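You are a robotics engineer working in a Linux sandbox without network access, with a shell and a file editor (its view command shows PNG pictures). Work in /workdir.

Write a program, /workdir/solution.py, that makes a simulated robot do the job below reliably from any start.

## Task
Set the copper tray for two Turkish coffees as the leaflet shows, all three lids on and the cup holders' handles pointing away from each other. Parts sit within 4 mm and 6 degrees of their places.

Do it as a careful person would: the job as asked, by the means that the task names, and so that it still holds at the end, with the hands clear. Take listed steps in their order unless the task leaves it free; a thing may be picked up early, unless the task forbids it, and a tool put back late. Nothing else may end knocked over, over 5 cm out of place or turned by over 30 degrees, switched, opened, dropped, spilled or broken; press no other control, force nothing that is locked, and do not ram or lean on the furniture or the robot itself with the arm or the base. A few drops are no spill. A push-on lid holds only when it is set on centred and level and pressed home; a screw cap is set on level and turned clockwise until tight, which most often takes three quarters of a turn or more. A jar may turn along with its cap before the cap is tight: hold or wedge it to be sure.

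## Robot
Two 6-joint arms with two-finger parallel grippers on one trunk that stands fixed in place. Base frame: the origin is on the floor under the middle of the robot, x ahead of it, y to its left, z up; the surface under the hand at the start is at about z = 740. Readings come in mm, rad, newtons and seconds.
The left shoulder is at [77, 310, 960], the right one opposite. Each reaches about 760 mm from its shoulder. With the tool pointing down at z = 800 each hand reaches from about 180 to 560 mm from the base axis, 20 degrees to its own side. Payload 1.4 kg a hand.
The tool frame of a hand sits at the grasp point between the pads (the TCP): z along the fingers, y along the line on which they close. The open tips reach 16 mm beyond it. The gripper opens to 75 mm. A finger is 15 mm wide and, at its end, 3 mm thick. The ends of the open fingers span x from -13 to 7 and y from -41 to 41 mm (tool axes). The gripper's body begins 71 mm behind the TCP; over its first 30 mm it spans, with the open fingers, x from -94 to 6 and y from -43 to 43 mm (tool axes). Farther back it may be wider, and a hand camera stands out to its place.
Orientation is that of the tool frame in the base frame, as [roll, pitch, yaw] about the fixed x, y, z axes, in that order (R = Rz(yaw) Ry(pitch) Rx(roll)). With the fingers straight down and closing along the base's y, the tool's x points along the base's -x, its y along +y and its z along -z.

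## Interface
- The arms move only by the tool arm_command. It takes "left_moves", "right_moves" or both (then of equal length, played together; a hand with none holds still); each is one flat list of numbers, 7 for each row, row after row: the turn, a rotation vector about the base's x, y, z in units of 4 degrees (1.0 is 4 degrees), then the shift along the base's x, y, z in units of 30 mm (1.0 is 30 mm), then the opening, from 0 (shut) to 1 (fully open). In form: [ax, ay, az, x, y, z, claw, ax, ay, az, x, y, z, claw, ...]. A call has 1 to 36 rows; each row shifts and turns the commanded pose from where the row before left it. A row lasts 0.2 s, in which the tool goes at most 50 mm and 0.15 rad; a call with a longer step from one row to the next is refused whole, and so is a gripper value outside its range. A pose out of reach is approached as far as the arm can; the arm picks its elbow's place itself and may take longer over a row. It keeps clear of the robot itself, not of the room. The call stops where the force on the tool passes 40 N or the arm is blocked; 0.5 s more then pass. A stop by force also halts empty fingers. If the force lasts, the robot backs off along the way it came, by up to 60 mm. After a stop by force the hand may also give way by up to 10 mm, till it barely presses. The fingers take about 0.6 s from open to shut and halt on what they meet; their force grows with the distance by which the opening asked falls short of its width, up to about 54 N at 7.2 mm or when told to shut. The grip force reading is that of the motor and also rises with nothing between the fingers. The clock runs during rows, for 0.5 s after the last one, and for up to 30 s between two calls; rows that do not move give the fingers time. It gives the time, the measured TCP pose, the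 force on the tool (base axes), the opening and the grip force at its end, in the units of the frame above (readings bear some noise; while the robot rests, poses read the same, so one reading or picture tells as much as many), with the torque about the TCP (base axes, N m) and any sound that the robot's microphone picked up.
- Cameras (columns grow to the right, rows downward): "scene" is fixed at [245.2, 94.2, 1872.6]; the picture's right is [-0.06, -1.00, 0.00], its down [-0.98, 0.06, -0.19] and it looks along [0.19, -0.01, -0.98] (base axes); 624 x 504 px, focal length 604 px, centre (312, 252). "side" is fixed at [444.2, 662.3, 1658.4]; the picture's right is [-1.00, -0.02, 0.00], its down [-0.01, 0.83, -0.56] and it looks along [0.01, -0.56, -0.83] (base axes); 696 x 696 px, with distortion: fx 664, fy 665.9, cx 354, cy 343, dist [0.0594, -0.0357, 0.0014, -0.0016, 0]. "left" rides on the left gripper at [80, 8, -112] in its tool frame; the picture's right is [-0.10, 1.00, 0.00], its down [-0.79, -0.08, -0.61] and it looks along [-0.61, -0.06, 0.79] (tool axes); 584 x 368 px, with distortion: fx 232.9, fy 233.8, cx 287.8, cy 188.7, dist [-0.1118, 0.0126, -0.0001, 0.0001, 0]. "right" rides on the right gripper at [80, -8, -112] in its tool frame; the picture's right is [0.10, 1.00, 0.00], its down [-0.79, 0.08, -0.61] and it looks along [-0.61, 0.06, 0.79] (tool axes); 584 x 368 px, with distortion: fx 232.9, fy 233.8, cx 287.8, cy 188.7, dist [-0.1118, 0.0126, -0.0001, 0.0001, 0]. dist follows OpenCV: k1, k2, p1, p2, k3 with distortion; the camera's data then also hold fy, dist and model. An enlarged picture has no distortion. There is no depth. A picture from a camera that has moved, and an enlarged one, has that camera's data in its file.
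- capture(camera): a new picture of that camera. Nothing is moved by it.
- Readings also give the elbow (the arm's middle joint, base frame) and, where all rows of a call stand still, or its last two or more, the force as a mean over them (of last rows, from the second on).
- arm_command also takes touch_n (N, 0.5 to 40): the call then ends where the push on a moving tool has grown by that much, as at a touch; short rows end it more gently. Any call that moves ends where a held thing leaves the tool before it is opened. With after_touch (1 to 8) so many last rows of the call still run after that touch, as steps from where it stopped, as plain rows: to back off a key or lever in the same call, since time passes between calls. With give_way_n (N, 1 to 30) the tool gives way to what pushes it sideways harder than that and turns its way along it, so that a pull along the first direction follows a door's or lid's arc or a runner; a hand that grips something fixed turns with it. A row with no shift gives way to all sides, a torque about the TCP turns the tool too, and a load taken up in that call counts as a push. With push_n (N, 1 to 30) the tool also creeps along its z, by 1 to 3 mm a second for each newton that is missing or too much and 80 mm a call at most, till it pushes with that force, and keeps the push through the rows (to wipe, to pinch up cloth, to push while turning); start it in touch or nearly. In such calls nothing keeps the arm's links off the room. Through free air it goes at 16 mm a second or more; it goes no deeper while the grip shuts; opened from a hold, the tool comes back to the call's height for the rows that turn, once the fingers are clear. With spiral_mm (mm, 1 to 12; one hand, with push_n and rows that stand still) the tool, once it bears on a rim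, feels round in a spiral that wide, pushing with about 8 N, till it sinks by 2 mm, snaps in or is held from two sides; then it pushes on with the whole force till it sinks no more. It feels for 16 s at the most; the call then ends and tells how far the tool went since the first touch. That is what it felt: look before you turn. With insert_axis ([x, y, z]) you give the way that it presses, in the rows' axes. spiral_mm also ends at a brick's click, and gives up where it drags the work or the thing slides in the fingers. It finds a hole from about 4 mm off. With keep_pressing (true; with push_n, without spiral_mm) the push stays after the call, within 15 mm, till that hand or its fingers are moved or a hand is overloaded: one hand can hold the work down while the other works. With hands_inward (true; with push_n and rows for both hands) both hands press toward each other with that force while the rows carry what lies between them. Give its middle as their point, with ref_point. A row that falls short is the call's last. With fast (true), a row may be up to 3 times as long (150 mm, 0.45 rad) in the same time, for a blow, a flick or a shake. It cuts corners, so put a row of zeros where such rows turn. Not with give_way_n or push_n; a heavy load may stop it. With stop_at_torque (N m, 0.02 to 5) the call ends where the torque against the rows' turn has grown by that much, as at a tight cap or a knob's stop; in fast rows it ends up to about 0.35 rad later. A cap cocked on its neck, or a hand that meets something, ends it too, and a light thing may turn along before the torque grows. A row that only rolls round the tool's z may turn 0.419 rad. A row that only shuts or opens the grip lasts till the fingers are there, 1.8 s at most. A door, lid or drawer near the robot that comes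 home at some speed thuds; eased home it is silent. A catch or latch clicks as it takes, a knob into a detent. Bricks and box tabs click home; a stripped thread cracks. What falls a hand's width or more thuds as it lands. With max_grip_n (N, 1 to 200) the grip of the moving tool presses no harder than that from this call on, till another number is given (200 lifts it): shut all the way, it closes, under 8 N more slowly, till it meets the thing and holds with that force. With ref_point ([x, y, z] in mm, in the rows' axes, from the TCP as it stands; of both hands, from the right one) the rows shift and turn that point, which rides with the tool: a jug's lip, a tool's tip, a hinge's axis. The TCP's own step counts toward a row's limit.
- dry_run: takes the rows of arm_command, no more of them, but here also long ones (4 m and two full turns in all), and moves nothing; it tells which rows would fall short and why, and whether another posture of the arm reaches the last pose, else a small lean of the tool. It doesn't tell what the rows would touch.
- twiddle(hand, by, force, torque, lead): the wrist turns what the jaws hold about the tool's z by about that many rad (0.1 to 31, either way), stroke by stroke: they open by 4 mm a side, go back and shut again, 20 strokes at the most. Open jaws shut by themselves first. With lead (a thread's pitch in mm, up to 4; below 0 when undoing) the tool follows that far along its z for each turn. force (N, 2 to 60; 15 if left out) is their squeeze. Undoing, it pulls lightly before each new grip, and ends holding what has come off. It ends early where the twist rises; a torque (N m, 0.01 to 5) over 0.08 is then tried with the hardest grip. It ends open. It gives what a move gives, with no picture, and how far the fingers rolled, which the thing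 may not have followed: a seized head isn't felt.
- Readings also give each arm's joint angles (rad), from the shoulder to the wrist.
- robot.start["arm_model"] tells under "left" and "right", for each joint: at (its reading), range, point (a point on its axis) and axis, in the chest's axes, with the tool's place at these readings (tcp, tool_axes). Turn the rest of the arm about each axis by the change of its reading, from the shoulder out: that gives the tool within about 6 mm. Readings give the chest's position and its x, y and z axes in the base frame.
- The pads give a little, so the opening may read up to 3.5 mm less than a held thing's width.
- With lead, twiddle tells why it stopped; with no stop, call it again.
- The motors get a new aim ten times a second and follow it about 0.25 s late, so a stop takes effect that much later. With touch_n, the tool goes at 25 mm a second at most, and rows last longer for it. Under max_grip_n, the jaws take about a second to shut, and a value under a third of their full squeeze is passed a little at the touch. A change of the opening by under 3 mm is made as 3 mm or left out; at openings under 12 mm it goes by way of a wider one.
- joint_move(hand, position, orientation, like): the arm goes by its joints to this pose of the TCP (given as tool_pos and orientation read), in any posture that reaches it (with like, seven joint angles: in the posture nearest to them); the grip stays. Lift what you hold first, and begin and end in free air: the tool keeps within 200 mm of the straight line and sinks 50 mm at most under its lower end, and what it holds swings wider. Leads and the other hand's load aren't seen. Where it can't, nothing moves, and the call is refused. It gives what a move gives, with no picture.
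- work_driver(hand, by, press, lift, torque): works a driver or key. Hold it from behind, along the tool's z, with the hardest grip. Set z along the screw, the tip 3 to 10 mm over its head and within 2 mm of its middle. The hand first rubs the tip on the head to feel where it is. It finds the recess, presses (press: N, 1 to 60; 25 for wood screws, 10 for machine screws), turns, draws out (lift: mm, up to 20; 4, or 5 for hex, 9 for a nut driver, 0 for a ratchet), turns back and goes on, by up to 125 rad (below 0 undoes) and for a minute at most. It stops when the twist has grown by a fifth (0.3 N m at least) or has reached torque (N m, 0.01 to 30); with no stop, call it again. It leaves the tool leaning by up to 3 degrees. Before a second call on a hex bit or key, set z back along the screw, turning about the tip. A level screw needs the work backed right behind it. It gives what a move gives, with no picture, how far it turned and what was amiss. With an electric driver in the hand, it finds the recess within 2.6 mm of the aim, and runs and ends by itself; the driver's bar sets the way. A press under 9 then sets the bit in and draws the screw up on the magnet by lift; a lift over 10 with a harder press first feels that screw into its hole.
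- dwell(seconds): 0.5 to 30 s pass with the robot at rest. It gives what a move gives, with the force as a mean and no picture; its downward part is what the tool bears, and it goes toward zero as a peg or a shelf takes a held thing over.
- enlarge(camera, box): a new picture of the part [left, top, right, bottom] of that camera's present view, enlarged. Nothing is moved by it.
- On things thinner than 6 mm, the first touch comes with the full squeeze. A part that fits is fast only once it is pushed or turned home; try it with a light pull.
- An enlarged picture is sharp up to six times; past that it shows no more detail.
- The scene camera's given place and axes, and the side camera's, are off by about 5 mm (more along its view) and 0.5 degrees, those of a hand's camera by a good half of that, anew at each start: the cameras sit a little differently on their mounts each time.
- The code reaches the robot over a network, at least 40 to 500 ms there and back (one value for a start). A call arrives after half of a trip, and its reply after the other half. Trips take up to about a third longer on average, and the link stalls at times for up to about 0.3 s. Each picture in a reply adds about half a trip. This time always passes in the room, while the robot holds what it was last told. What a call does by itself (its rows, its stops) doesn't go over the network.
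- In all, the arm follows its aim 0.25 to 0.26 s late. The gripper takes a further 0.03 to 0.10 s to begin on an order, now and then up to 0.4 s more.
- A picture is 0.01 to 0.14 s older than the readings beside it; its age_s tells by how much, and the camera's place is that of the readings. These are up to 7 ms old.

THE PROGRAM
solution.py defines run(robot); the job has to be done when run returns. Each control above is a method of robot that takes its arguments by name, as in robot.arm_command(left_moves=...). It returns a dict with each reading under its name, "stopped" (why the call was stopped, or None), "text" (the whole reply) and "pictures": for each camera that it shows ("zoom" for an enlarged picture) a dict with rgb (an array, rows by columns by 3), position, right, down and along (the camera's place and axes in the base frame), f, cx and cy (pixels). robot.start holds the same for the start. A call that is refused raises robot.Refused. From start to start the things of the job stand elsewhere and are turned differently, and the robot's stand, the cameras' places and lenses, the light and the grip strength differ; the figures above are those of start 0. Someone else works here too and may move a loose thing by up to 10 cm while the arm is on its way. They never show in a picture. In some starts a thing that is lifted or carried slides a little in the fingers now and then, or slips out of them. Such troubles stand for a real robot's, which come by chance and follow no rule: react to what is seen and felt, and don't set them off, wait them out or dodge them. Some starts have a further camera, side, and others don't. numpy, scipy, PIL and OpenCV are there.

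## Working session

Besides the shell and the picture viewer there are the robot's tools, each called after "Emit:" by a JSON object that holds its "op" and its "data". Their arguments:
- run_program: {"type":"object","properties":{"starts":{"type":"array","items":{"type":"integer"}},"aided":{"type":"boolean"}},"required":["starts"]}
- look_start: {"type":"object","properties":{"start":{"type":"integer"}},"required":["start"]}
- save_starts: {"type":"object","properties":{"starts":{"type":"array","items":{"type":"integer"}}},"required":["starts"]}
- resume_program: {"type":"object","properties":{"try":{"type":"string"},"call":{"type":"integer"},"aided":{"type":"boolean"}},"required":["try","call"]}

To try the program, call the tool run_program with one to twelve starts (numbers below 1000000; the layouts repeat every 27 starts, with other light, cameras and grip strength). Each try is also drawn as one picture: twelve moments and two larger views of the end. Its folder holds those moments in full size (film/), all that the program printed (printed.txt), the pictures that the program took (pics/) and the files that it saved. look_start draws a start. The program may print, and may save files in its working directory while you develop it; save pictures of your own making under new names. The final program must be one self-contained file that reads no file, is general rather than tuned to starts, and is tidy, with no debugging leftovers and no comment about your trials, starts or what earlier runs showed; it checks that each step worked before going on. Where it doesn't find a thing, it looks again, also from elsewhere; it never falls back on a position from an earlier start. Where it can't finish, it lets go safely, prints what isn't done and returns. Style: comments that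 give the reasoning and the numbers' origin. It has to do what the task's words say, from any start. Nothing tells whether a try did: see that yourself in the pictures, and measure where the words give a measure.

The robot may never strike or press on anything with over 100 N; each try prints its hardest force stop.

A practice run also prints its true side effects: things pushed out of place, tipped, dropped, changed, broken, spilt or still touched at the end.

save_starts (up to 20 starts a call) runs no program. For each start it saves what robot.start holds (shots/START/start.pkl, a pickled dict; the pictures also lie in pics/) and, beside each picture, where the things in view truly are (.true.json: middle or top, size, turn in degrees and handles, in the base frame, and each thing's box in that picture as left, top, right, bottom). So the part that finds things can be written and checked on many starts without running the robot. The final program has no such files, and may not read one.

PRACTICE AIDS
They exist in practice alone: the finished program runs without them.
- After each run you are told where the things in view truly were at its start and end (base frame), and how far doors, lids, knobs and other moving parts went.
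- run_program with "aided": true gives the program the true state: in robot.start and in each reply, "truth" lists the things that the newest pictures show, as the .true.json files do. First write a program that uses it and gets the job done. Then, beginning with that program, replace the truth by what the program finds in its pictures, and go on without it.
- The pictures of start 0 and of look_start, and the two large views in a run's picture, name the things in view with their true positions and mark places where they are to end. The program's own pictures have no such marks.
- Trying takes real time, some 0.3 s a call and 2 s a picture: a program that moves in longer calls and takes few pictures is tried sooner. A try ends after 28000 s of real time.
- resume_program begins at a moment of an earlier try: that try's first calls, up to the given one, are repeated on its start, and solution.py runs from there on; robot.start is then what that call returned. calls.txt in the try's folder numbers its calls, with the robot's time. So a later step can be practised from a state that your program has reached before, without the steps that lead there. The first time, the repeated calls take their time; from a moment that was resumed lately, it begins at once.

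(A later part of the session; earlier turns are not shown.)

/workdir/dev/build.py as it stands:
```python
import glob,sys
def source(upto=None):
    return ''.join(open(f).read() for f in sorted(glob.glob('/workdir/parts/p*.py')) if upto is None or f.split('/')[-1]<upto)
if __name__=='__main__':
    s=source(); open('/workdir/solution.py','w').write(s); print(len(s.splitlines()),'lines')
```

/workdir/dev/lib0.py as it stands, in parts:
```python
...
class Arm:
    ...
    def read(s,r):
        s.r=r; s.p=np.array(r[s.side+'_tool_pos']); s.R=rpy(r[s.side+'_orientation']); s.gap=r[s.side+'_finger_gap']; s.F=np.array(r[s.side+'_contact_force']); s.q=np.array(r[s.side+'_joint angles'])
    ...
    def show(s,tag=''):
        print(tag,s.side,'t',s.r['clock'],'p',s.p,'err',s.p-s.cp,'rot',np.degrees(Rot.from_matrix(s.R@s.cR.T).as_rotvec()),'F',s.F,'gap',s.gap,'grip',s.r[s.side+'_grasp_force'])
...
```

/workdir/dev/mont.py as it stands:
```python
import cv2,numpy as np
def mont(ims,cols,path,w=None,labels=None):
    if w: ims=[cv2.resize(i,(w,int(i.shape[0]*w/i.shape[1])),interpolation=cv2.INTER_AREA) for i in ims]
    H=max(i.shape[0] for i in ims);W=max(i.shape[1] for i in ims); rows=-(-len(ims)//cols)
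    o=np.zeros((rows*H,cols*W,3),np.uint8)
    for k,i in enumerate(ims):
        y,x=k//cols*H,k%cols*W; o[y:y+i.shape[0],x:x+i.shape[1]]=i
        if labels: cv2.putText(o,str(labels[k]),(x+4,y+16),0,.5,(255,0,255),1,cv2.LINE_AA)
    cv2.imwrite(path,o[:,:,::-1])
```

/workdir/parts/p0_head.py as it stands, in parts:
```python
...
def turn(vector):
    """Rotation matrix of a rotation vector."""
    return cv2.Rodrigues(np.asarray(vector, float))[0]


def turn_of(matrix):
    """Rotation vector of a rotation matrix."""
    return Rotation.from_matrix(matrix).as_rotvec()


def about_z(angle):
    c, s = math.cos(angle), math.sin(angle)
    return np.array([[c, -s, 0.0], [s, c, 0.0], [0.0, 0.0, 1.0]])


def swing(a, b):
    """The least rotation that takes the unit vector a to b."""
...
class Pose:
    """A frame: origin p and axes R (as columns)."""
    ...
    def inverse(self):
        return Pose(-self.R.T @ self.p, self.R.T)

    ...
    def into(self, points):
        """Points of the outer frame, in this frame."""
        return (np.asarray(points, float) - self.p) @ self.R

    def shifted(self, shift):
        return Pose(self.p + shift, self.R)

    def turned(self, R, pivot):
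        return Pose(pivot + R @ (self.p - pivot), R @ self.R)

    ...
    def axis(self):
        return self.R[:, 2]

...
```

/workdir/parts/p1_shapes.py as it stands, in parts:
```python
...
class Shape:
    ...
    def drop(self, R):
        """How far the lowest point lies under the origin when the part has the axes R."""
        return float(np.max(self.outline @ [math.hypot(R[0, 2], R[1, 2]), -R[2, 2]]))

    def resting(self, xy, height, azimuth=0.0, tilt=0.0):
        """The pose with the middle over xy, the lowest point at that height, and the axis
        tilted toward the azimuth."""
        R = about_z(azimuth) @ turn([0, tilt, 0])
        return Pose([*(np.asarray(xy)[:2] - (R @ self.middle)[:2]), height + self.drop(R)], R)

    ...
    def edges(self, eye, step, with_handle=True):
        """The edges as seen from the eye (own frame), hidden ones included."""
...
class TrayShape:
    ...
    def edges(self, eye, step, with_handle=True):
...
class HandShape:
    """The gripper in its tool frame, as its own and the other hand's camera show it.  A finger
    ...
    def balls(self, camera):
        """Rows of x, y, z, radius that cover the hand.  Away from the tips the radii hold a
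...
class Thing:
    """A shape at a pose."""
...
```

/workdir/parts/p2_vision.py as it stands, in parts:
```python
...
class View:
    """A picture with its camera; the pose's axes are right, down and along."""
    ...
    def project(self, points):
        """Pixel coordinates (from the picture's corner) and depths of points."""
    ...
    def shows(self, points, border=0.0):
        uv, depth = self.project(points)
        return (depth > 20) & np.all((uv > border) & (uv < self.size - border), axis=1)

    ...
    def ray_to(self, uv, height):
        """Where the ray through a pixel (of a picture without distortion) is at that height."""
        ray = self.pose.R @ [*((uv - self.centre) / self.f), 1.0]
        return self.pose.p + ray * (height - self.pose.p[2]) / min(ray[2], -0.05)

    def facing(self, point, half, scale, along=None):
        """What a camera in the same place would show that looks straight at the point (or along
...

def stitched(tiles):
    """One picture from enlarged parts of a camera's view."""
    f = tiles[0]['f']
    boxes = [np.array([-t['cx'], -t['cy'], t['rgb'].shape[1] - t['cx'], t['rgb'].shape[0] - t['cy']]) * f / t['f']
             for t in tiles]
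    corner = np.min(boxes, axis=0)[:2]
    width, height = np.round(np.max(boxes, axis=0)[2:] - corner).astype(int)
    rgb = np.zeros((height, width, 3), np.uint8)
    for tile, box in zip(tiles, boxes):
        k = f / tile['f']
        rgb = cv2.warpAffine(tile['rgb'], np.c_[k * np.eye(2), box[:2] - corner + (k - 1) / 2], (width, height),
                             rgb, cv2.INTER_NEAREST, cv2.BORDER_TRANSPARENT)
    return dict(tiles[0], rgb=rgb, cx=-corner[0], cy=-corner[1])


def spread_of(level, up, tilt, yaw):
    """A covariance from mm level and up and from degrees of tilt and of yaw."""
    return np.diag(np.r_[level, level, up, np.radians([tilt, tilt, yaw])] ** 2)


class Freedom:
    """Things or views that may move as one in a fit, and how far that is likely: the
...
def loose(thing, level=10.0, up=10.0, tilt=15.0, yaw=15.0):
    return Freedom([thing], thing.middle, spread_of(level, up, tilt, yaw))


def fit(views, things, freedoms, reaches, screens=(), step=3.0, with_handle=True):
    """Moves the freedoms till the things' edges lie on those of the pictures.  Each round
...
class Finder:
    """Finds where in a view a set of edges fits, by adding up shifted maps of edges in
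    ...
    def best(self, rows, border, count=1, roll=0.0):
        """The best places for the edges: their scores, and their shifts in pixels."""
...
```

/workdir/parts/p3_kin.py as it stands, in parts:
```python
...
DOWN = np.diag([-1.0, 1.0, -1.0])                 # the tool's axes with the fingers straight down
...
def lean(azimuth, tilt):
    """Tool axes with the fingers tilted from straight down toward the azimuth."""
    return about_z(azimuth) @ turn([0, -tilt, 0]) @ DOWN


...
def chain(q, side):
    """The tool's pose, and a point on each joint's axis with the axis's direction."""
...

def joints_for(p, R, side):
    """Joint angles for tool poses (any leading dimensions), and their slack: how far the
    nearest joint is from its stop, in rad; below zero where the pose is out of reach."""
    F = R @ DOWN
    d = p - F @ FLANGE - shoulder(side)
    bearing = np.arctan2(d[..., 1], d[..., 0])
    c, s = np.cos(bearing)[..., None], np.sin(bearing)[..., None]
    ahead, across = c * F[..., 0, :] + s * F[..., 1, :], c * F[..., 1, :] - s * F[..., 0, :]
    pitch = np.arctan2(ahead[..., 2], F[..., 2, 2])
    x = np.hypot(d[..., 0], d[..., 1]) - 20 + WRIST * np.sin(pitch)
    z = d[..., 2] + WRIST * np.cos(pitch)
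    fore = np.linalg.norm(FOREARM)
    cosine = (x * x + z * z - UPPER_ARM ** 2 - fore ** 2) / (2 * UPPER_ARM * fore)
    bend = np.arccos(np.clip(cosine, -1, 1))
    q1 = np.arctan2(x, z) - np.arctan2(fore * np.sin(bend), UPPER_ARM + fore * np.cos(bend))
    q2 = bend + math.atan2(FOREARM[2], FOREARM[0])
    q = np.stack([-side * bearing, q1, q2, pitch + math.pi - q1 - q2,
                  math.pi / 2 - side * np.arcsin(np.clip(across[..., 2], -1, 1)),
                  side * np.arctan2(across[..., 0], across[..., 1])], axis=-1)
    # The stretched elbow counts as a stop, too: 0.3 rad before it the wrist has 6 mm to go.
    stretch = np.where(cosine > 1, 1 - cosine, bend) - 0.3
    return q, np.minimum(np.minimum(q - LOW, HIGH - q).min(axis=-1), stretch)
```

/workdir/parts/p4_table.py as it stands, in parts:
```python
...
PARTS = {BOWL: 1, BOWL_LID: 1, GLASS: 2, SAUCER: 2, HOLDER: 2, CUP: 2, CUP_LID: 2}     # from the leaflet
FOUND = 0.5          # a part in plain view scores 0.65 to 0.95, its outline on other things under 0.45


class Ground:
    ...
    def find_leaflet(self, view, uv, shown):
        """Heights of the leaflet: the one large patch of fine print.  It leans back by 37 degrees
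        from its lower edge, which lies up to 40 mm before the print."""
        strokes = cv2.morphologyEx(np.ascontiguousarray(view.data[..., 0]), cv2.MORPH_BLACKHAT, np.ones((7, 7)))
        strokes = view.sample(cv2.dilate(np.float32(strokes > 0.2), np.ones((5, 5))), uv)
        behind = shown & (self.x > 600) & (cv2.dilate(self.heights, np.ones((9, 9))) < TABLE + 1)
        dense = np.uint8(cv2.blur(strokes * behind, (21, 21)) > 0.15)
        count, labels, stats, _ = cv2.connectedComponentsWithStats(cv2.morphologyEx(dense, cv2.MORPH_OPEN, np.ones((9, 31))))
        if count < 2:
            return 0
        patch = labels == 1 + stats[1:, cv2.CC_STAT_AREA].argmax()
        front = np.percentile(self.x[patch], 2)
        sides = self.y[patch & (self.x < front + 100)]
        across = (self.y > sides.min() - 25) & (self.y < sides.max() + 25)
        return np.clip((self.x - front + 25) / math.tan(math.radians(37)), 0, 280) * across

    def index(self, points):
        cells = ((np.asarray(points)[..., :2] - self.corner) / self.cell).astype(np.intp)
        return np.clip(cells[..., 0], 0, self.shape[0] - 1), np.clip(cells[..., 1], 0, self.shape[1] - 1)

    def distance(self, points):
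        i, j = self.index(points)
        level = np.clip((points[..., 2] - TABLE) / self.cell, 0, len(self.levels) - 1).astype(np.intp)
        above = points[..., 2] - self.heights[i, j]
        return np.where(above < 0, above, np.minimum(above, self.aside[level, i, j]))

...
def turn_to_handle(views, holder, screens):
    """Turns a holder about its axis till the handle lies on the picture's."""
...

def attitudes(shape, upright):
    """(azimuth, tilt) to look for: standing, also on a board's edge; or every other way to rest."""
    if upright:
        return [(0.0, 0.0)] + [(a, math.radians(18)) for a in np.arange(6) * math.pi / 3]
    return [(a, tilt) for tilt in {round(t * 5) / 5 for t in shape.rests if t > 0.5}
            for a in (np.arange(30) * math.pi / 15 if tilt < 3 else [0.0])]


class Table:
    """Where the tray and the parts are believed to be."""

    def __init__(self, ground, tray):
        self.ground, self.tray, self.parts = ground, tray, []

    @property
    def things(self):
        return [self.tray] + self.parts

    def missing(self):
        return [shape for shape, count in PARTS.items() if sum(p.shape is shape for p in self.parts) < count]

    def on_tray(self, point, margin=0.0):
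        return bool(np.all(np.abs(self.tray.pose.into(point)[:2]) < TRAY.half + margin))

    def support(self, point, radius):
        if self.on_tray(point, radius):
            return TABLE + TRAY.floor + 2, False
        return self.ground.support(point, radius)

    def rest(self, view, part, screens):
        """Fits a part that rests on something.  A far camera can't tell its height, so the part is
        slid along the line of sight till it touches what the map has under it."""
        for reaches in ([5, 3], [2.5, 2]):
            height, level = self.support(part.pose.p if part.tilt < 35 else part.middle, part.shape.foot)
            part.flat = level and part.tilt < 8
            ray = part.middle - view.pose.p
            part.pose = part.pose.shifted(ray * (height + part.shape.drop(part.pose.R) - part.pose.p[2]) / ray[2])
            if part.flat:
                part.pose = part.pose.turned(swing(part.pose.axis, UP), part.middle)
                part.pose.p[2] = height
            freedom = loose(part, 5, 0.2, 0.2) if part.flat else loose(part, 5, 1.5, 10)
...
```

```bash
cd /workdir && python - <<'E'
s=open('parts/p4_table.py').read()
s=s.replace("""FOUND = 0.5          # a part in plain view scores 0.65 to 0.95, its outline on other things under 0.45
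""","""FOUND = 0.45         # a part in plain view scores 0.5 to 0.95, its outline on a bare place under 0.35
""")
s=s.replace("""        dense = np.uint8(cv2.blur(strokes * behind, (21, 21)) > 0.15)
""","""        dense = cv2.morphologyEx(np.uint8(cv2.blur(strokes * behind, (21, 21)) > 0.15), cv2.MORPH_CLOSE, np.ones((9, 1)))
""")
i=s.index('def attitudes(')
s=s[:i]+'''def attitudes(shape, upright):
    """(azimuth, tilt) to look for: standing, also on a board's edge; or every other way to rest."""
    if upright:
        return [(0.0, 0.0)] + [(a, math.radians(18)) for a in np.arange(6) * math.pi / 3]
    return [(a, tilt) for tilt in {round(t * 5) / 5 for t in shape.rests if t > 0.5}
            for a in (np.arange(24) * math.pi / 12 if tilt < 3 else [0.0])]


def guesses(view, point, reach, shapes, upright, count=1):
    """The best places of the shapes' outlines within reach of a point, as (score, part)."""
    finder, found = Finder(view.facing(point, reach + 54, 1.0)), []
    for shape in shapes:
        for azimuth, tilt in attitudes(shape, upright):
            part = Thing(shape, shape.resting(point, TABLE + BOARD / 2, azimuth, tilt))
            height = part.middle[2]
            part.pose = part.pose.shifted(point - part.middle)
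            for score, shift in finder.best(part.edges(view.pose.p, 5.0, with_handle=False), 54, count):
                middle = finder.view.ray_to(finder.view.size / 2 + shift, height)
                found.append((score, Thing(shape, part.pose.shifted(middle - point))))
    return sorted(found, key=lambda guess: -guess[0])


class Table:
    """Where the tray and the parts are believed to be."""

    def __init__(self, ground, tray):
        self.ground, self.tray, self.parts = ground, tray, []

    @property
    def things(self):
        return [self.tray] + self.parts

    def missing(self):
        return [shape for shape, count in PARTS.items() if sum(p.shape is shape for p in self.parts) < count]

    def on_tray(self, point, margin=0.0):
        return bool(np.all(np.abs(self.tray.pose.into(point)[:2]) < TRAY.half + margin))

    def support(self, part):
        point, radius = (part.pose.p, part.shape.foot) if part.tilt < 35 else (part.middle, part.shape.bound)
        if self.on_tray(point, radius):
            return TABLE + TRAY.floor + 1, False
        return self.ground.support(point, radius)

    def clearance(self, balls, radii, skip=()):
        """The least gap between anything on the table and each set of balls (..., n, 3)."""
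        gaps = self.ground.distance(balls)
        low, high = balls.reshape(-1, 3).min(axis=0), balls.reshape(-1, 3).max(axis=0)
        for thing in self.things:
            middle, reach = thing.middle, thing.shape.bound + 70
            if thing not in skip and np.all((middle > low - reach) & (middle < high + reach)):
                near = np.sum((balls - middle) ** 2, axis=-1) < reach ** 2
                gaps[near] = np.minimum(gaps[near], thing.shape.distance(thing.pose.into(balls[near])))
        return (gaps - radii).min(axis=-1)

    def rest(self, view, part, screens):
        """Fits a part that rests on something.  A far camera can't tell its height, so the part is
        slid along the line of sight till it touches what the map has under it.  Gives its merit."""
        for reaches in ([5, 3], [2.5, 1.5]):
            height, level = self.support(part)
            part.flat = level and part.tilt < 8
            ray = part.middle - view.pose.p
            part.pose = part.pose.shifted(ray * (height + part.shape.drop(part.pose.R) - part.pose.p[2]) / ray[2])
            if part.flat:
                part.pose = part.pose.turned(swing(part.pose.axis, UP), part.middle)
                part.pose.p[2] = height
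            freedom = loose(part, 5, 0.2, 0.2) if part.flat else loose(part, 5, 1.5, 10)
            fit([view], [part], [freedom], reaches, screens, with_handle=False)
        if part.shape is HOLDER and part.score > 0.35:
            turn_to_handle([view], part, screens)
        fit([view], [part], [loose(part, 2, 0.2, 0.2 if part.flat else 4, 4)], [1.5, 1], screens, step=2.0)
        # On a level place a part hardly ever stands aslant.
        return part.score + 0.5 * part.gold - 0.12 * (level and 8 < part.tilt < 35)

    def search(self, view, closer, upright, screens=()):
        """Looks for the missing parts in a picture, patch by patch.  closer(point) gives an enlarged
        picture of a likely spot; the spot goes to the shape that fits it best."""
        found, spots = [], []
        # Within 3.5 degrees of a patch's middle a part looks much the same.
        half = 0.06 * (view.pose.p[2] - TABLE) + 12
        for x in np.arange(200 + half, 860 + half, 2 * half):
            for y in np.arange(-640 + half, 720 + half, 2 * half):
                point = np.array([x, y, TABLE + 30])
                if view.shows(point + half * np.array([[1, 1, 0], [1, -1, 0], [-1, 1, 0], [-1, -1, 0]]), 8).any():
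                    found += guesses(view, point, 1.25 * half, self.missing(), upright, 2)
        for score, guess in sorted(found, key=lambda g: -g[0]):
            if score < 0.25 or len(spots) > 24 or not self.missing():
                break
            if (guess.shape in self.missing() and view.shows(guess.middle, 10)[0]
                    and self.ground.distance(guess.middle) > -25 and not self.taken(guess, view)
                    and all(np.linalg.norm(guess.middle - spot) > 20 for spot in spots)):
                spots.append(guess.middle)
                self.identify(closer(guess.middle), guess.middle, upright, self.parts + list(screens))

    def identify(self, view, point, upright, screens):
        """Adds the part that shows near the point, if it is one that is missing."""
        found = guesses(view, point, 20, PARTS, True) + ([] if upright else guesses(view, point, 20, self.missing(), False))
        tried = {}
        for score, part in sorted(found, key=lambda g: -g[0] - 0.05 * (g[1].tilt < 1)):
            rivals = sum(t.shape is part.shape and (t.tilt < 45) == (part.tilt < 45) for t in tried)
            if rivals < 3 and score > 0.6 * found[0][0]:
                tried[part] = self.rest(view, part, screens)
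        part = max(tried, key=tried.get, default=None)
        if part and min(part.score, part.gold) > FOUND and part.shape in self.missing() and not self.taken(part, view):
            self.parts.append(part)

    def taken(self, part, view):
        """Whether a known part, or one of the tray's gold rings, shows where this one is guessed."""
        if any(np.linalg.norm(p.middle - part.middle) < 0.6 * (p.shape.radius + part.shape.radius) for p in self.parts):
            return True
        rows, eye = part.edges(view.pose.p, 5.0), self.tray.pose.into(view.pose.p)
        rays = self.tray.pose.into(rows[rows[:, 9] != PLAIN, :3]) - eye
        on_floor = (eye + rays * (TRAY.ring_z - eye[2]) / rays[:, 2:])[:, :2]
        return any(np.sum(np.abs(np.linalg.norm(on_floor - (x, y), axis=1) - r) < 3) > 0.38 * len(rays)
                   for x, y, r in TRAY.rings.values())
'''
open('parts/p4_table.py','w').write(s)

s=open('parts/p2_vision.py').read()
s=s.replace('''def stitched(tiles):''','''def enlarged(robot, camera, view, point, half):
    """A new picture that shows half mm above and below the point, enlarged six times at most."""
    (uv,), (depth,) = view.project(point)
    size = view.size * np.clip(2 * half * view.f[0] / depth / view.size[1], 1 / 6, 0.9)
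    corner = np.clip(uv - size / 2, 0, view.size - size)
    box = [int(round(edge)) for edge in (*corner, *(corner + size))]
    return View(robot.enlarge(camera=camera, box=box)['pictures']['zoom'], view.pose)


def stitched(tiles):''')
open('parts/p2_vision.py','w').write(s)

s=open('parts/p3_kin.py').read()
s=s.replace('''def joints_for(p, R, side):
    """Joint angles for tool poses (any leading dimensions), and their slack: how far the
    nearest joint is from its stop, in rad; below zero where the pose is out of reach."""''','''def joints_for(p, R, side, offsets=np.zeros(6)):
    """Joint readings for tool poses (any leading dimensions), and their slack: how far the
    nearest joint is from its stop, in rad; below zero where the pose is out of reach."""''')
s=s.replace("""across[..., 1])], axis=-1)
""","""across[..., 1])], axis=-1) - offsets
""")
s=s.replace("1 - cosine, bend) - 0.3","1 - cosine, bend) - max(offsets[2], 0) - 0.3")
open('parts/p3_kin.py','w').write(s)
E
cat > parts/p5_arm.py <<'E'


# ------------------------------------------------------------------ moving an arm

class Trouble(Exception):
    """A step didn't work.  The table is then looked over anew, and the step is tried again."""


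OPEN = 75.0
# Friction holds each joint till its command leads by this much (rad), as small steps show.
LEAD = np.array([0.004, 0.0135, 0.010, 0.007, 0.008, 0.006])
# What no offset explains of the tool's true place; it is new after 150 mm of travel.
WANDER = spread_of(1.5, 1.5, 0.35, 0.35)


class Arm:
    """An arm, with a running estimate (a Kalman filter) of where its tool truly is.  The state
    is the six joints' offsets, a shift against the map, and a small rest that wanders."""

    def __init__(self, robot, side):
        self.robot, self.side, self.name = robot, side, 'left' if side > 0 else 'right'
        self.state = np.zeros(15)
        self.doubt = block_diag(np.eye(6) * math.radians(2) ** 2, np.diag([8.0, 8.0, 3.0]) ** 2, WANDER)
        self.held, self.grip = None, None            # the held part, and its pose in the tool's frame
        self.read = self.aim = self.reading(robot.start)
        self.note(robot.start)
        self.mount = self.read.inverse() * View(robot.start['pictures'][self.name]).pose
        self.opening = self.gap
        self.heading, self.sag = np.zeros(6), np.zeros(6)      # each joint's last way, and its steady miss

    def reading(self, reply):
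        return Pose(reply[self.name + '_tool_pos'],
                    Rotation.from_euler('xyz', reply[self.name + '_orientation']).as_matrix())

    def note(self, reply):
        before, self.read, self.gap = self.read, self.reading(reply), reply[self.name + '_finger_gap']
        self.q = joints_for(self.read.p, self.read.R, self.side)[0]
        way = np.linalg.norm(self.read.p - before.p) + 150 * np.linalg.norm(turn_of(self.read.R @ before.R.T))
        kept = np.r_[np.ones(9), np.full(6, math.exp(-way / 150))]
        self.state *= kept
        self.doubt *= np.outer(kept, kept)
        self.doubt[9:, 9:] += (1 - kept[-1] ** 2 + 0.1 * min(way, 1)) * WANDER      # with the gears' play
        self.update()

    def tool_at(self, q):
        pose = chain(q + self.state[:6], self.side)[0]
        return Pose(pose.p + self.state[6:9] + self.state[9:12], turn(self.state[12:]) @ pose.R)

    def joints(self, p, R):
        """The readings at which the tool is truly at these poses, and their slack."""
        return joints_for(p - self.state[6:9] - self.state[9:12], turn(-self.state[12:]) @ R,
                          self.side, self.state[:6])

    def update(self):
        self.tool = self.tool_at(self.q)
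        if self.held:
            self.held.pose = self.tool * self.grip

    def jacobian(self):
        """How the tool shifts and turns with each number of the state."""
        pose, points, axes = chain(self.q + self.state[:6], self.side)
        return np.c_[np.c_[np.cross(axes, pose.p - points), axes].T, np.eye(6)[:, :3], np.eye(6)]

    def freedom(self, members):
        J = self.jacobian()
        return Freedom(members, self.tool.p, J @ self.doubt @ J.T)

    def learn(self, freedom):
        """Takes over what a fit has found out about the tool's place."""
        gain = self.doubt @ self.jacobian().T @ np.linalg.inv(freedom.covariance)
        self.state += gain @ freedom.moved
        self.doubt -= gain @ (freedom.covariance - freedom.left_over) @ gain.T
        # The joints act on the tool not quite linearly; the rest takes up the difference.
        tool, found = self.tool_at(self.q), freedom.members[0].pose
        self.state[9:] += np.r_[found.p - tool.p, turn_of(found.R @ tool.R.T)]
        self.update()

    def play(self, aims, **options):
        """Commands these poses, one row each."""
        rows = []
        for aim in aims:
            shift, angle = aim.p - self.aim.p, turn_of(aim.R @ self.aim.R.T)
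            n = 1 + int(max(np.linalg.norm(shift) / 49, np.linalg.norm(angle) / 0.148))    # a row's limits
            rows += [[*np.degrees(angle) / 4 / n, *shift / 30 / n, self.opening / OPEN]] * n
            self.aim = aim
        for first in range(0, len(rows), 36):
            moves = {self.name + '_moves': np.ravel(rows[first:first + 36]).tolist()}
            reply = self.robot.arm_command(**moves, **options)
            self.note(reply)
            if reply['stopped']:
                self.aim, self.heading = self.read, np.zeros(6)
                raise Trouble(f"the {self.name} arm was stopped: {reply['stopped']}")

    def follow(self, path, learn=True):
        """Goes through joint readings, one row each; every joint is led by its friction."""
        aims, last = [], self.q
        for q in path:
            self.heading = np.clip(self.heading + (q - last) / 0.0015, -1, 1)
            aims.append(chain(q + self.sag + self.heading * LEAD, self.side)[0])
            last = q
        self.play(aims + aims[-1:])
        if learn:
            self.sag = np.clip(self.sag + 0.5 * (last - self.q), -0.04, 0.04)

    def fingers(self, opening, **options):
        self.opening = min(opening, OPEN)
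        self.play([self.aim] * 2, **options)

    def calibrate(self):
        """The camera sits up to 13 mm off its stated place.  The open fingers show where."""
        picture = self.robot.enlarge(camera=self.name, box=[197, 110, 387, 230])['pictures']['zoom']
        view, hand, found = View(picture), Thing(HandShape(self.gap), Pose()), []
        for along in (-5, 0, 5, 10):
            for aside in (-3, 3):
                view.pose = self.mount.shifted(along * self.mount.axis + [0, aside, 0])
                fit([view], [hand], [Freedom([view], view.pose.p, spread_of(6, 6, 0.3, 0.3))],
                    [6, 3, 1.5, 0.8, 0.6], step=1.5)
                found.append((hand.score, view.pose))
        score, mount = max(found, key=lambda f: f[0])
        if score > 0.6:
            self.mount = mount
        return score > 0.6

    def views(self, point, half):
        """An enlarged picture round the point and a wide one, from where the camera truly is."""
        wide = View(self.robot.capture(camera=self.name)['pictures'][self.name], self.tool * self.mount)
        return [enlarged(self.robot, self.name, wide, point, half), wide]


def eased(poses, speed):
    """Poses for rows along a chain of poses that gather speed and lose it again.  speed is
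    in mm a row; a turn counts by the way of a point 250 mm from its axis."""
    steps = [max(np.linalg.norm(b.p - a.p), 250 * np.linalg.norm(turn_of(b.R @ a.R.T)), 1e-6)
             for a, b in zip(poses, poses[1:])]
    way = np.r_[0, np.cumsum(steps)]
    n = 1 + int(way[-1] / speed + min(2, way[-1] / 10))
    pace = np.minimum(np.minimum(np.arange(1, n + 1), np.arange(n, 0, -1)), 3)
    rows = []
    for at in np.interp(np.cumsum(pace) / pace.sum() * way[-1], way, np.arange(len(way))):
        k = min(int(at), len(steps) - 1)
        a, b = poses[k:k + 2]
        rows.append(Pose(a.p + (at - k) * (b.p - a.p), turn((at - k) * turn_of(b.R @ a.R.T)) @ a.R))
    return rows
E
cat > solution.py <<'E'
import sys; sys.path.insert(0,'/workdir/dev')
from core import *
def line(arm,pose,speed=25,learn=True):
    P=eased([arm.tool,pose],speed); q,sl=arm.joints(np.array([p.p for p in P]),np.array([p.R for p in P])); assert sl.min()>0,sl
    arm.follow(q,learn)
def trim(arm,pose,mode):
    J=arm.jacobian()[:,:6]; e=np.r_[pose.p-arm.tool.p,turn_of(pose.R@arm.tool.R.T)]
    W=np.array([1,1,.3,25,25,25.]); use=np.array([1,0,0,1,1,1],bool) if mode[0]=='w' else np.ones(6,bool)
    if mode[0]!='w': W=np.array([1,1,1,100,100,100.])
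    dq=np.zeros(6); dq[use]=np.linalg.lstsq((J*W[:,None])[:,use],e*W,rcond=None)[0]
    big=np.abs(dq)*np.linalg.norm(J*W[:,None],axis=0)>.25; dq*=big
    q0=arm.q.copy(); q=q0+dq; h=np.where(big,np.sign(dq),arm.heading*.5); arm.heading=h
    aim=chain(q+arm.sag+h*LEAD,arm.side)[0]; k=float(mode[1:])
    arm.play([chain(q+arm.sag+(h+k*big*h)*LEAD,arm.side)[0],aim,aim])
    arm.sag+=.5*(q-arm.q)*big
    return dq,arm.q-q0
def run(robot):
    rng=np.random.default_rng(1); arm=Arm(robot,-1); log=[]
    line(arm,Pose([380,-250,960],DOWN))
    for i in range(40):
        mode=['w0','w0.4','w0.8','a0.4'][i%4]
        az=rng.uniform(-.2,.8); r,t=[(380,0),(440,0),(520,.45),(580,.75)][rng.integers(4)]
        g=Pose([60+r*np.cos(az),-300+r*np.sin(az),870],lean(az+rng.uniform(-.5,.5),t))
        if arm.joints(g.p+[0,0,45],g.R)[1]<.03: continue
        line(arm,g.shifted([0,0,45]),40); E=[arm.tool.p-g.p-[0,0,45]]
        g=g.shifted([*rng.normal(0,2,2),0]); line(arm,g.shifted([0,0,10]),10); E.append(arm.tool.p-g.p-[0,0,10]); T=[]
        g=g.shifted([*rng.normal(0,1,2),0])
        for k in range(4):
            T.append(trim(arm,g.shifted([0,0,10]),mode)); E.append(arm.tool.p-g.p-[0,0,10])
        g2=arm.tool.shifted([0,0,-8]); line(arm,g2,4); E.append(arm.tool.p-g2.p)
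        log.append((mode,np.array(E)@about_z(az),T,arm.sag.copy()))
    pickle.dump(log,open('out.pkl','wb'))
    for m in ['w0','w0.4','w0.8','a0.4']:
        E=np.array([l[1] for l in log if l[0]==m]); print(m,len(E)); print(np.sqrt((E**2).mean(0)).T)
        T=np.array([t for l in log if l[0]==m for t in l[2]]); print('gain',(T[:,0]*T[:,1]).sum(0)/((T[:,0]**2).sum(0)+1e-12),'rms miss',np.sqrt(((T[:,0]-T[:,1])**2).mean(0))*1e3)
    print('sag',np.mean([l[3] for l in log],0)*1e3,np.std([l[3] for l in log],0)*1e3)
E
```

```text
(no output)
```

Emit:
{"op": "run_program", "data": {"starts": [2,29]}}

```text
start 2: the program ran to its end; ended at 482 s after 281 calls; force stops 0; side effects: none; picture: runs/011_start2/film.png
truly, at the start (base frame, mm): copper coffee tray middle [465.0, 99.0, 747.0], turned -173.0 degrees; metal saucer middle [457.0, 310.0, 756.0], turned -90.0 degrees; cup holder middle [457.0, 433.0, 769.0], turned -37.0 degrees; porcelain cup middle [550.0, 300.0, 770.0], turned -90.0 degrees; small cup lid middle [570.0, 451.0, 770.0], turned 7.0 degrees; small water glass middle [675.0, 408.0, 784.0], turned 74.0 degrees; metal saucer middle [410.0, -197.0, 756.0], turned 17.0 degrees; cup holder middle [420.0, -303.0, 769.0], turned -88.0 degrees; porcelain cup middle [520.0, -190.0, 770.0], turned -84.0 degrees; small cup lid middle [543.0, -325.0, 770.0], turned 131.0 degrees; small water glass middle [624.0, -290.0, 784.0], turned -84.0 degrees; footed sweet bowl middle [625.0, 331.0, 770.0], turned -165.0 degrees; large sweet lid middle [597.0, -204.0, 776.0], turned 17.0 degrees; cup board middle [545.0, 355.0, 744.0], turned -90.0 degrees
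truly, at the end (base frame, mm): copper coffee tray middle [465.0, 99.0, 747.0], turned -173.0 degrees; metal saucer middle [457.0, 310.0, 756.0], turned -90.0 degrees; cup holder middle [457.0, 433.0, 769.0], turned -37.0 degrees; porcelain cup middle [550.0, 300.0, 770.0], turned -90.0 degrees; small cup lid middle [570.0, 451.0, 770.0], turned 7.0 degrees; small water glass middle [675.0, 408.0, 784.0], turned 74.0 degrees; metal saucer middle [410.0, -197.0, 756.0], turned 17.0 degrees; cup holder middle [420.0, -303.0, 769.0], turned -88.0 degrees; porcelain cup middle [520.0, -190.0, 770.0], turned -84.0 degrees; small cup lid middle [543.0, -325.0, 770.0], turned 131.0 degrees; small water glass middle [624.0, -290.0, 784.0], turned -84.0 degrees; footed sweet bowl middle [625.0, 331.0, 770.0], turned -165.0 degrees; large sweet lid middle [597.0, -204.0, 776.0], turned 17.0 degrees; sweets board middle [521.0, -245.0, 744.0], turned -84.0 degrees; cup board middle [545.0, 355.0, 744.0], turned -90.0 degrees
w0 10
[[1.41 0.97 0.72 0.81 0.89 1.04 1.28]
 [1.01 0.87 0.95 1.04 1.31 1.16 0.52]
 [1.59 1.27 0.85 1.01 1.05 1.76 1.57]]
gain [1.73 0.   0.   1.05 1.73 1.25] rms miss [2.14 1.39 4.04 4.33 4.12 1.3 ]
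w0.4 10
[[1.03 0.77 1.03 1.15 0.67 0.5  1.03]
 [1.66 1.06 1.14 0.94 0.69 1.05 0.5 ]
 [1.58 1.47 1.45 1.67 1.18 1.37 1.1 ]]
gain [1.48 0.   0.   1.36 1.68 0.96] rms miss [2.08 0.95 2.45 4.34 5.66 0.9 ]
w0.8 10
[[1.05 0.87 1.24 1.09 1.11 1.55 1.43]
 [1.53 0.95 0.99 1.1  1.73 1.47 0.4 ]
 [1.07 0.82 1.39 1.64 1.4  1.55 2.19]]
gain [1.52 0.   0.   1.96 1.99 0.  ] rms miss [2.08 1.17 2.72 6.19 7.22 0.85]
a0.4 10
[[1.43 1.03 0.9  0.76 0.77 0.41 0.86]
 [1.08 1.27 1.02 1.01 0.8  1.16 0.52]
 [1.51 1.09 2.01 1.58 2.   1.57 1.12]]
gain [1.28 0.98 1.27 1.53 1.99 1.32] rms miss [1.71 4.69 6.72 6.14 5.88 2.19]
sag [-1.57 -4.22  7.37 -5.04 -2.09 -2.23] [1.83 3.99 7.14 4.94 2.55 1.52]

start 29: the program ran to its end; ended at 518 s after 281 calls; force stops 0; side effects: none; picture: runs/011_start29/film.png
truly, at the start (base frame, mm): copper coffee tray middle [465.0, 99.0, 747.0], turned -173.0 degrees; metal saucer middle [457.0, 310.0, 756.0], turned -90.0 degrees; cup holder middle [457.0, 433.0, 769.0], turned -37.0 degrees; porcelain cup middle [550.0, 300.0, 770.0], turned -90.0 degrees; small cup lid middle [570.0, 451.0, 770.0], turned 7.0 degrees; small water glass middle [675.0, 408.0, 784.0], turned 74.0 degrees; metal saucer middle [410.0, -197.0, 756.0], turned 17.0 degrees; cup holder middle [420.0, -303.0, 769.0], turned -88.0 degrees; porcelain cup middle [520.0, -190.0, 770.0], turned -84.0 degrees; small cup lid middle [543.0, -325.0, 770.0], turned 131.0 degrees; small water glass middle [624.0, -290.0, 784.0], turned -84.0 degrees; footed sweet bowl middle [625.0, 331.0, 770.0], turned -165.0 degrees; large sweet lid middle [597.0, -204.0, 776.0], turned 17.0 degrees; sweets board middle [521.0, -245.0, 744.0], turned -84.0 degrees; cup board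 middle [545.0, 355.0, 744.0], turned -90.0 degrees
truly, at the end (base frame, mm): copper coffee tray middle [465.0, 99.0, 747.0], turned -173.0 degrees; metal saucer middle [457.0, 310.0, 756.0], turned -90.0 degrees; cup holder middle [457.0, 433.0, 769.0], turned -37.0 degrees; porcelain cup middle [550.0, 300.0, 770.0], turned -90.0 degrees; small cup lid middle [570.0, 451.0, 770.0], turned 7.0 degrees; small water glass middle [675.0, 408.0, 784.0], turned 74.0 degrees; metal saucer middle [410.0, -197.0, 756.0], turned 17.0 degrees; cup holder middle [420.0, -303.0, 769.0], turned -88.0 degrees; porcelain cup middle [520.0, -190.0, 770.0], turned -84.0 degrees; small cup lid middle [543.0, -325.0, 770.0], turned 131.0 degrees; small water glass middle [606.0, -266.0, 784.0], turned -85.0 degrees; footed sweet bowl middle [625.0, 331.0, 770.0], turned -165.0 degrees; large sweet lid middle [597.0, -204.0, 776.0], turned 17.0 degrees; sweets board middle [521.0, -245.0, 744.0], turned -84.0 degrees; cup board middle [545.0, 355.0, 744.0], turned -90.0 degrees
w0 10
[[1.42 0.78 0.91 0.81 1.21 0.96 1.26]
 [1.16 0.94 0.72 0.75 0.74 0.9  0.72]
 [1.74 1.7  1.43 1.93 2.16 2.03 1.21]]
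gain [1.36 0.   0.   1.38 1.53 0.51] rms miss [1.24 1.41 4.15 5.61 4.1  1.22]
w0.4 10
[[1.15 0.52 1.11 1.22 0.76 0.79 1.63]
 [0.93 1.01 1.17 1.55 1.16 1.39 0.33]
 [1.33 0.94 1.24 1.85 2.13 3.22 1.95]]
gain [1.45 0.   0.   1.23 1.74 0.95] rms miss [2.17 1.5  5.4  5.5  4.72 1.49]
w0.8 10
[[0.86 0.8  1.63 0.72 0.98 1.84 1.75]
 [1.65 0.8  1.22 1.18 1.26 1.69 0.64]
 [2.16 0.93 1.12 1.14 1.56 2.34 1.84]]
gain [1.71 0.   0.   1.69 1.99 1.14] rms miss [2.08 1.47 3.86 6.71 5.86 1.2 ]
a0.4 10
[[1.42 0.93 0.93 0.86 1.35 0.6  0.95]
 [1.69 0.83 0.71 0.76 1.04 1.21 0.47]
 [1.87 1.63 1.96 1.55 1.86 1.59 1.72]]
gain [1.75 0.62 1.08 1.23 1.82 1.6 ] rms miss [2.2  3.58 8.23 6.47 5.22 1.9 ]
sag [ 0.31 -3.06  0.48 -0.47 -1.82  2.11] [1.57 2.9  4.93 3.54 3.05 1.88]
```

```bash
cd /workdir && cat > solution.py <<'E'
import sys; sys.path.insert(0,'/workdir/dev')
from core import *
def line(arm,pose,speed=25,learn=True):
    P=eased([arm.tool,pose],speed); q,sl=arm.joints(np.array([p.p for p in P]),np.array([p.R for p in P])); assert sl.min()>0,sl
    arm.follow(q,learn)
def trim(arm,pose,mode):
    J=arm.jacobian()[:,:6]; e=np.r_[pose.p-arm.tool.p,turn_of(pose.R@arm.tool.R.T)]
    W=np.array([1,1,.1,20,20,20.]); use=np.array([1,0,0,1,1,1],bool)
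    dq=np.zeros(6); dq[use]=np.linalg.lstsq((J*W[:,None])[:,use],e*W,rcond=None)[0]
    big=np.abs(dq)*np.linalg.norm(J*W[:,None],axis=0)>.3; dq*=big
    q0=arm.q.copy(); qa=joints_for(arm.aim.p,arm.aim.R,arm.side)[0]; arm.heading=np.where(big,np.sign(dq),arm.heading)
    qc=np.where(big,q0+mode[0]*dq+arm.sag+mode[1]*arm.heading*LEAD,qa)
    arm.play([chain(qc,arm.side)[0]]*2)
    return dq,arm.q-q0,qc-q0,arm.sag.copy()
def run(robot):
    rng=np.random.default_rng(1); arm=Arm(robot,-1); log=[]
    line(arm,Pose([380,-250,960],DOWN)); M=[(.6,1,4),(.6,.8,2),(1,.6,8)]
    for i in range(48):
        mode=M[i%3]
        az=rng.uniform(-.2,.8); r,t=[(380,0),(440,0),(520,.45),(580,.75)][rng.integers(4)]
        g=Pose([60+r*np.cos(az),-300+r*np.sin(az),880],lean(az+rng.uniform(-.5,.5),t))
        if arm.joints(g.p+[0,0,45],g.R)[1]<.03: continue
        line(arm,g.shifted([0,0,45]),40); E=[arm.tool.p-g.p-[0,0,45]]
        g=g.shifted([*rng.normal(0,2,2),0]); line(arm,g.shifted([0,0,10]),10); E.append(arm.tool.p-g.p-[0,0,10]); T=[]
        g=g.shifted([*rng.normal(0,1,2),0])
        for k in range(4):
            if np.linalg.norm((arm.tool.p-g.p)[:2])>.7: T.append(trim(arm,g.shifted([0,0,10]),mode))
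            E.append(arm.tool.p-g.p-[0,0,10])
        g2=Pose([*g.p[:2],arm.tool.p[2]-7],arm.tool.R); line(arm,g2,mode[2]); E.append(arm.tool.p-g2.p)
        log.append((mode,np.array(E)@about_z(az),T,arm.sag.copy()))
    pickle.dump(log,open('out.pkl','wb'))
    for m in M:
        E=np.array([l[1] for l in log if l[0]==m]); print(m,len(E)); print(np.sqrt((E**2).mean(0)).T,E[:,-1].mean(0))
        T=np.array([t for l in log if l[0]==m for t in l[2]]); print('gain',(T[:,0]*T[:,1]).sum(0)/((T[:,0]**2).sum(0)+1e-12),'rms miss',np.sqrt(((T[:,0]-T[:,1])**2).mean(0))*1e3)
    print('sag',np.mean([l[3] for l in log],0)*1e3,np.std([l[3] for l in log],0)*1e3)
E
```

```text
(no output)
```

Emit:
{"op": "run_program", "data": {"starts": [2]}}

```text
start 2: the program ran to its end; ended at 386 s after 228 calls; force stops 0; side effects: none; picture: runs/012_start2/film.png
truly, at the start (base frame, mm): copper coffee tray middle [465.0, 99.0, 747.0], turned -173.0 degrees; metal saucer middle [457.0, 310.0, 756.0], turned -90.0 degrees; cup holder middle [457.0, 433.0, 769.0], turned -37.0 degrees; porcelain cup middle [550.0, 300.0, 770.0], turned -90.0 degrees; small cup lid middle [570.0, 451.0, 770.0], turned 7.0 degrees; small water glass middle [675.0, 408.0, 784.0], turned 74.0 degrees; metal saucer middle [410.0, -197.0, 756.0], turned 17.0 degrees; cup holder middle [420.0, -303.0, 769.0], turned -88.0 degrees; porcelain cup middle [520.0, -190.0, 770.0], turned -84.0 degrees; small cup lid middle [543.0, -325.0, 770.0], turned 131.0 degrees; small water glass middle [624.0, -290.0, 784.0], turned -84.0 degrees; footed sweet bowl middle [625.0, 331.0, 770.0], turned -165.0 degrees; large sweet lid middle [597.0, -204.0, 776.0], turned 17.0 degrees;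 cup board middle [545.0, 355.0, 744.0], turned -90.0 degrees
truly, at the end (base frame, mm): copper coffee tray middle [465.0, 99.0, 747.0], turned -173.0 degrees; metal saucer middle [457.0, 310.0, 756.0], turned -90.0 degrees; cup holder middle [457.0, 433.0, 769.0], turned -37.0 degrees; porcelain cup middle [550.0, 300.0, 770.0], turned -90.0 degrees; small cup lid middle [570.0, 451.0, 770.0], turned 7.0 degrees; small water glass middle [675.0, 408.0, 784.0], turned 74.0 degrees; metal saucer middle [410.0, -197.0, 756.0], turned 17.0 degrees; cup holder middle [420.0, -303.0, 769.0], turned -88.0 degrees; porcelain cup middle [520.0, -190.0, 770.0], turned -84.0 degrees; small cup lid middle [543.0, -325.0, 770.0], turned 131.0 degrees; small water glass middle [624.0, -290.0, 784.0], turned -84.0 degrees; footed sweet bowl middle [625.0, 331.0, 770.0], turned -165.0 degrees; large sweet lid middle [597.0, -204.0, 776.0], turned 17.0 degrees; cup board middle [545.0, 355.0, 744.0], turned -90.0 degrees; coffee service leaflet middle [813.0, 75.0, 873.0], turned -89.0 degrees; sweets board middle [521.0, -245.0, 744.0], turned -84.0 degrees
(0.6, 1, 4) 10
[[1.43 0.59 1.58 1.   0.72 0.56 1.2 ]
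 [1.39 0.78 1.2  0.57 0.5  0.91 0.51]
 [1.98 0.65 2.48 2.87 3.02 3.06 1.93]] [-0.64 -0.16 -0.72]
gain [1.21 0.   0.   0.64 1.16 0.59] rms miss [1.6  2.06 4.28 3.25 2.53 1.26]
(0.6, 0.8, 2) 14
[[1.21 1.02 1.54 1.25 1.1  1.05 0.95]
 [1.   0.91 1.29 0.91 0.76 0.71 0.61]
 [2.75 1.4  2.14 2.25 2.46 2.59 1.34]] [-0.63 -0.22 -0.24]
gain [0.42 0.   0.   0.39 0.88 0.23] rms miss [1.89 1.46 4.28 5.52 1.96 2.36]
(1, 0.6, 8) 14
[[1.87 0.89 1.45 0.64 0.63 0.63 0.94]
 [1.4  0.87 0.87 0.73 0.51 0.38 0.91]
 [2.17 1.78 2.65 2.63 2.88 2.9  1.45]] [-0.69  0.23 -0.82]
gain [0.66 0.   0.   0.78 0.97 0.85] rms miss [1.28 2.08 5.47 4.19 1.94 1.21]
sag [-0.74  0.2  -7.98  2.88 -1.96 -1.41] [1.2  2.58 6.09 5.08 2.37 1.67]
```

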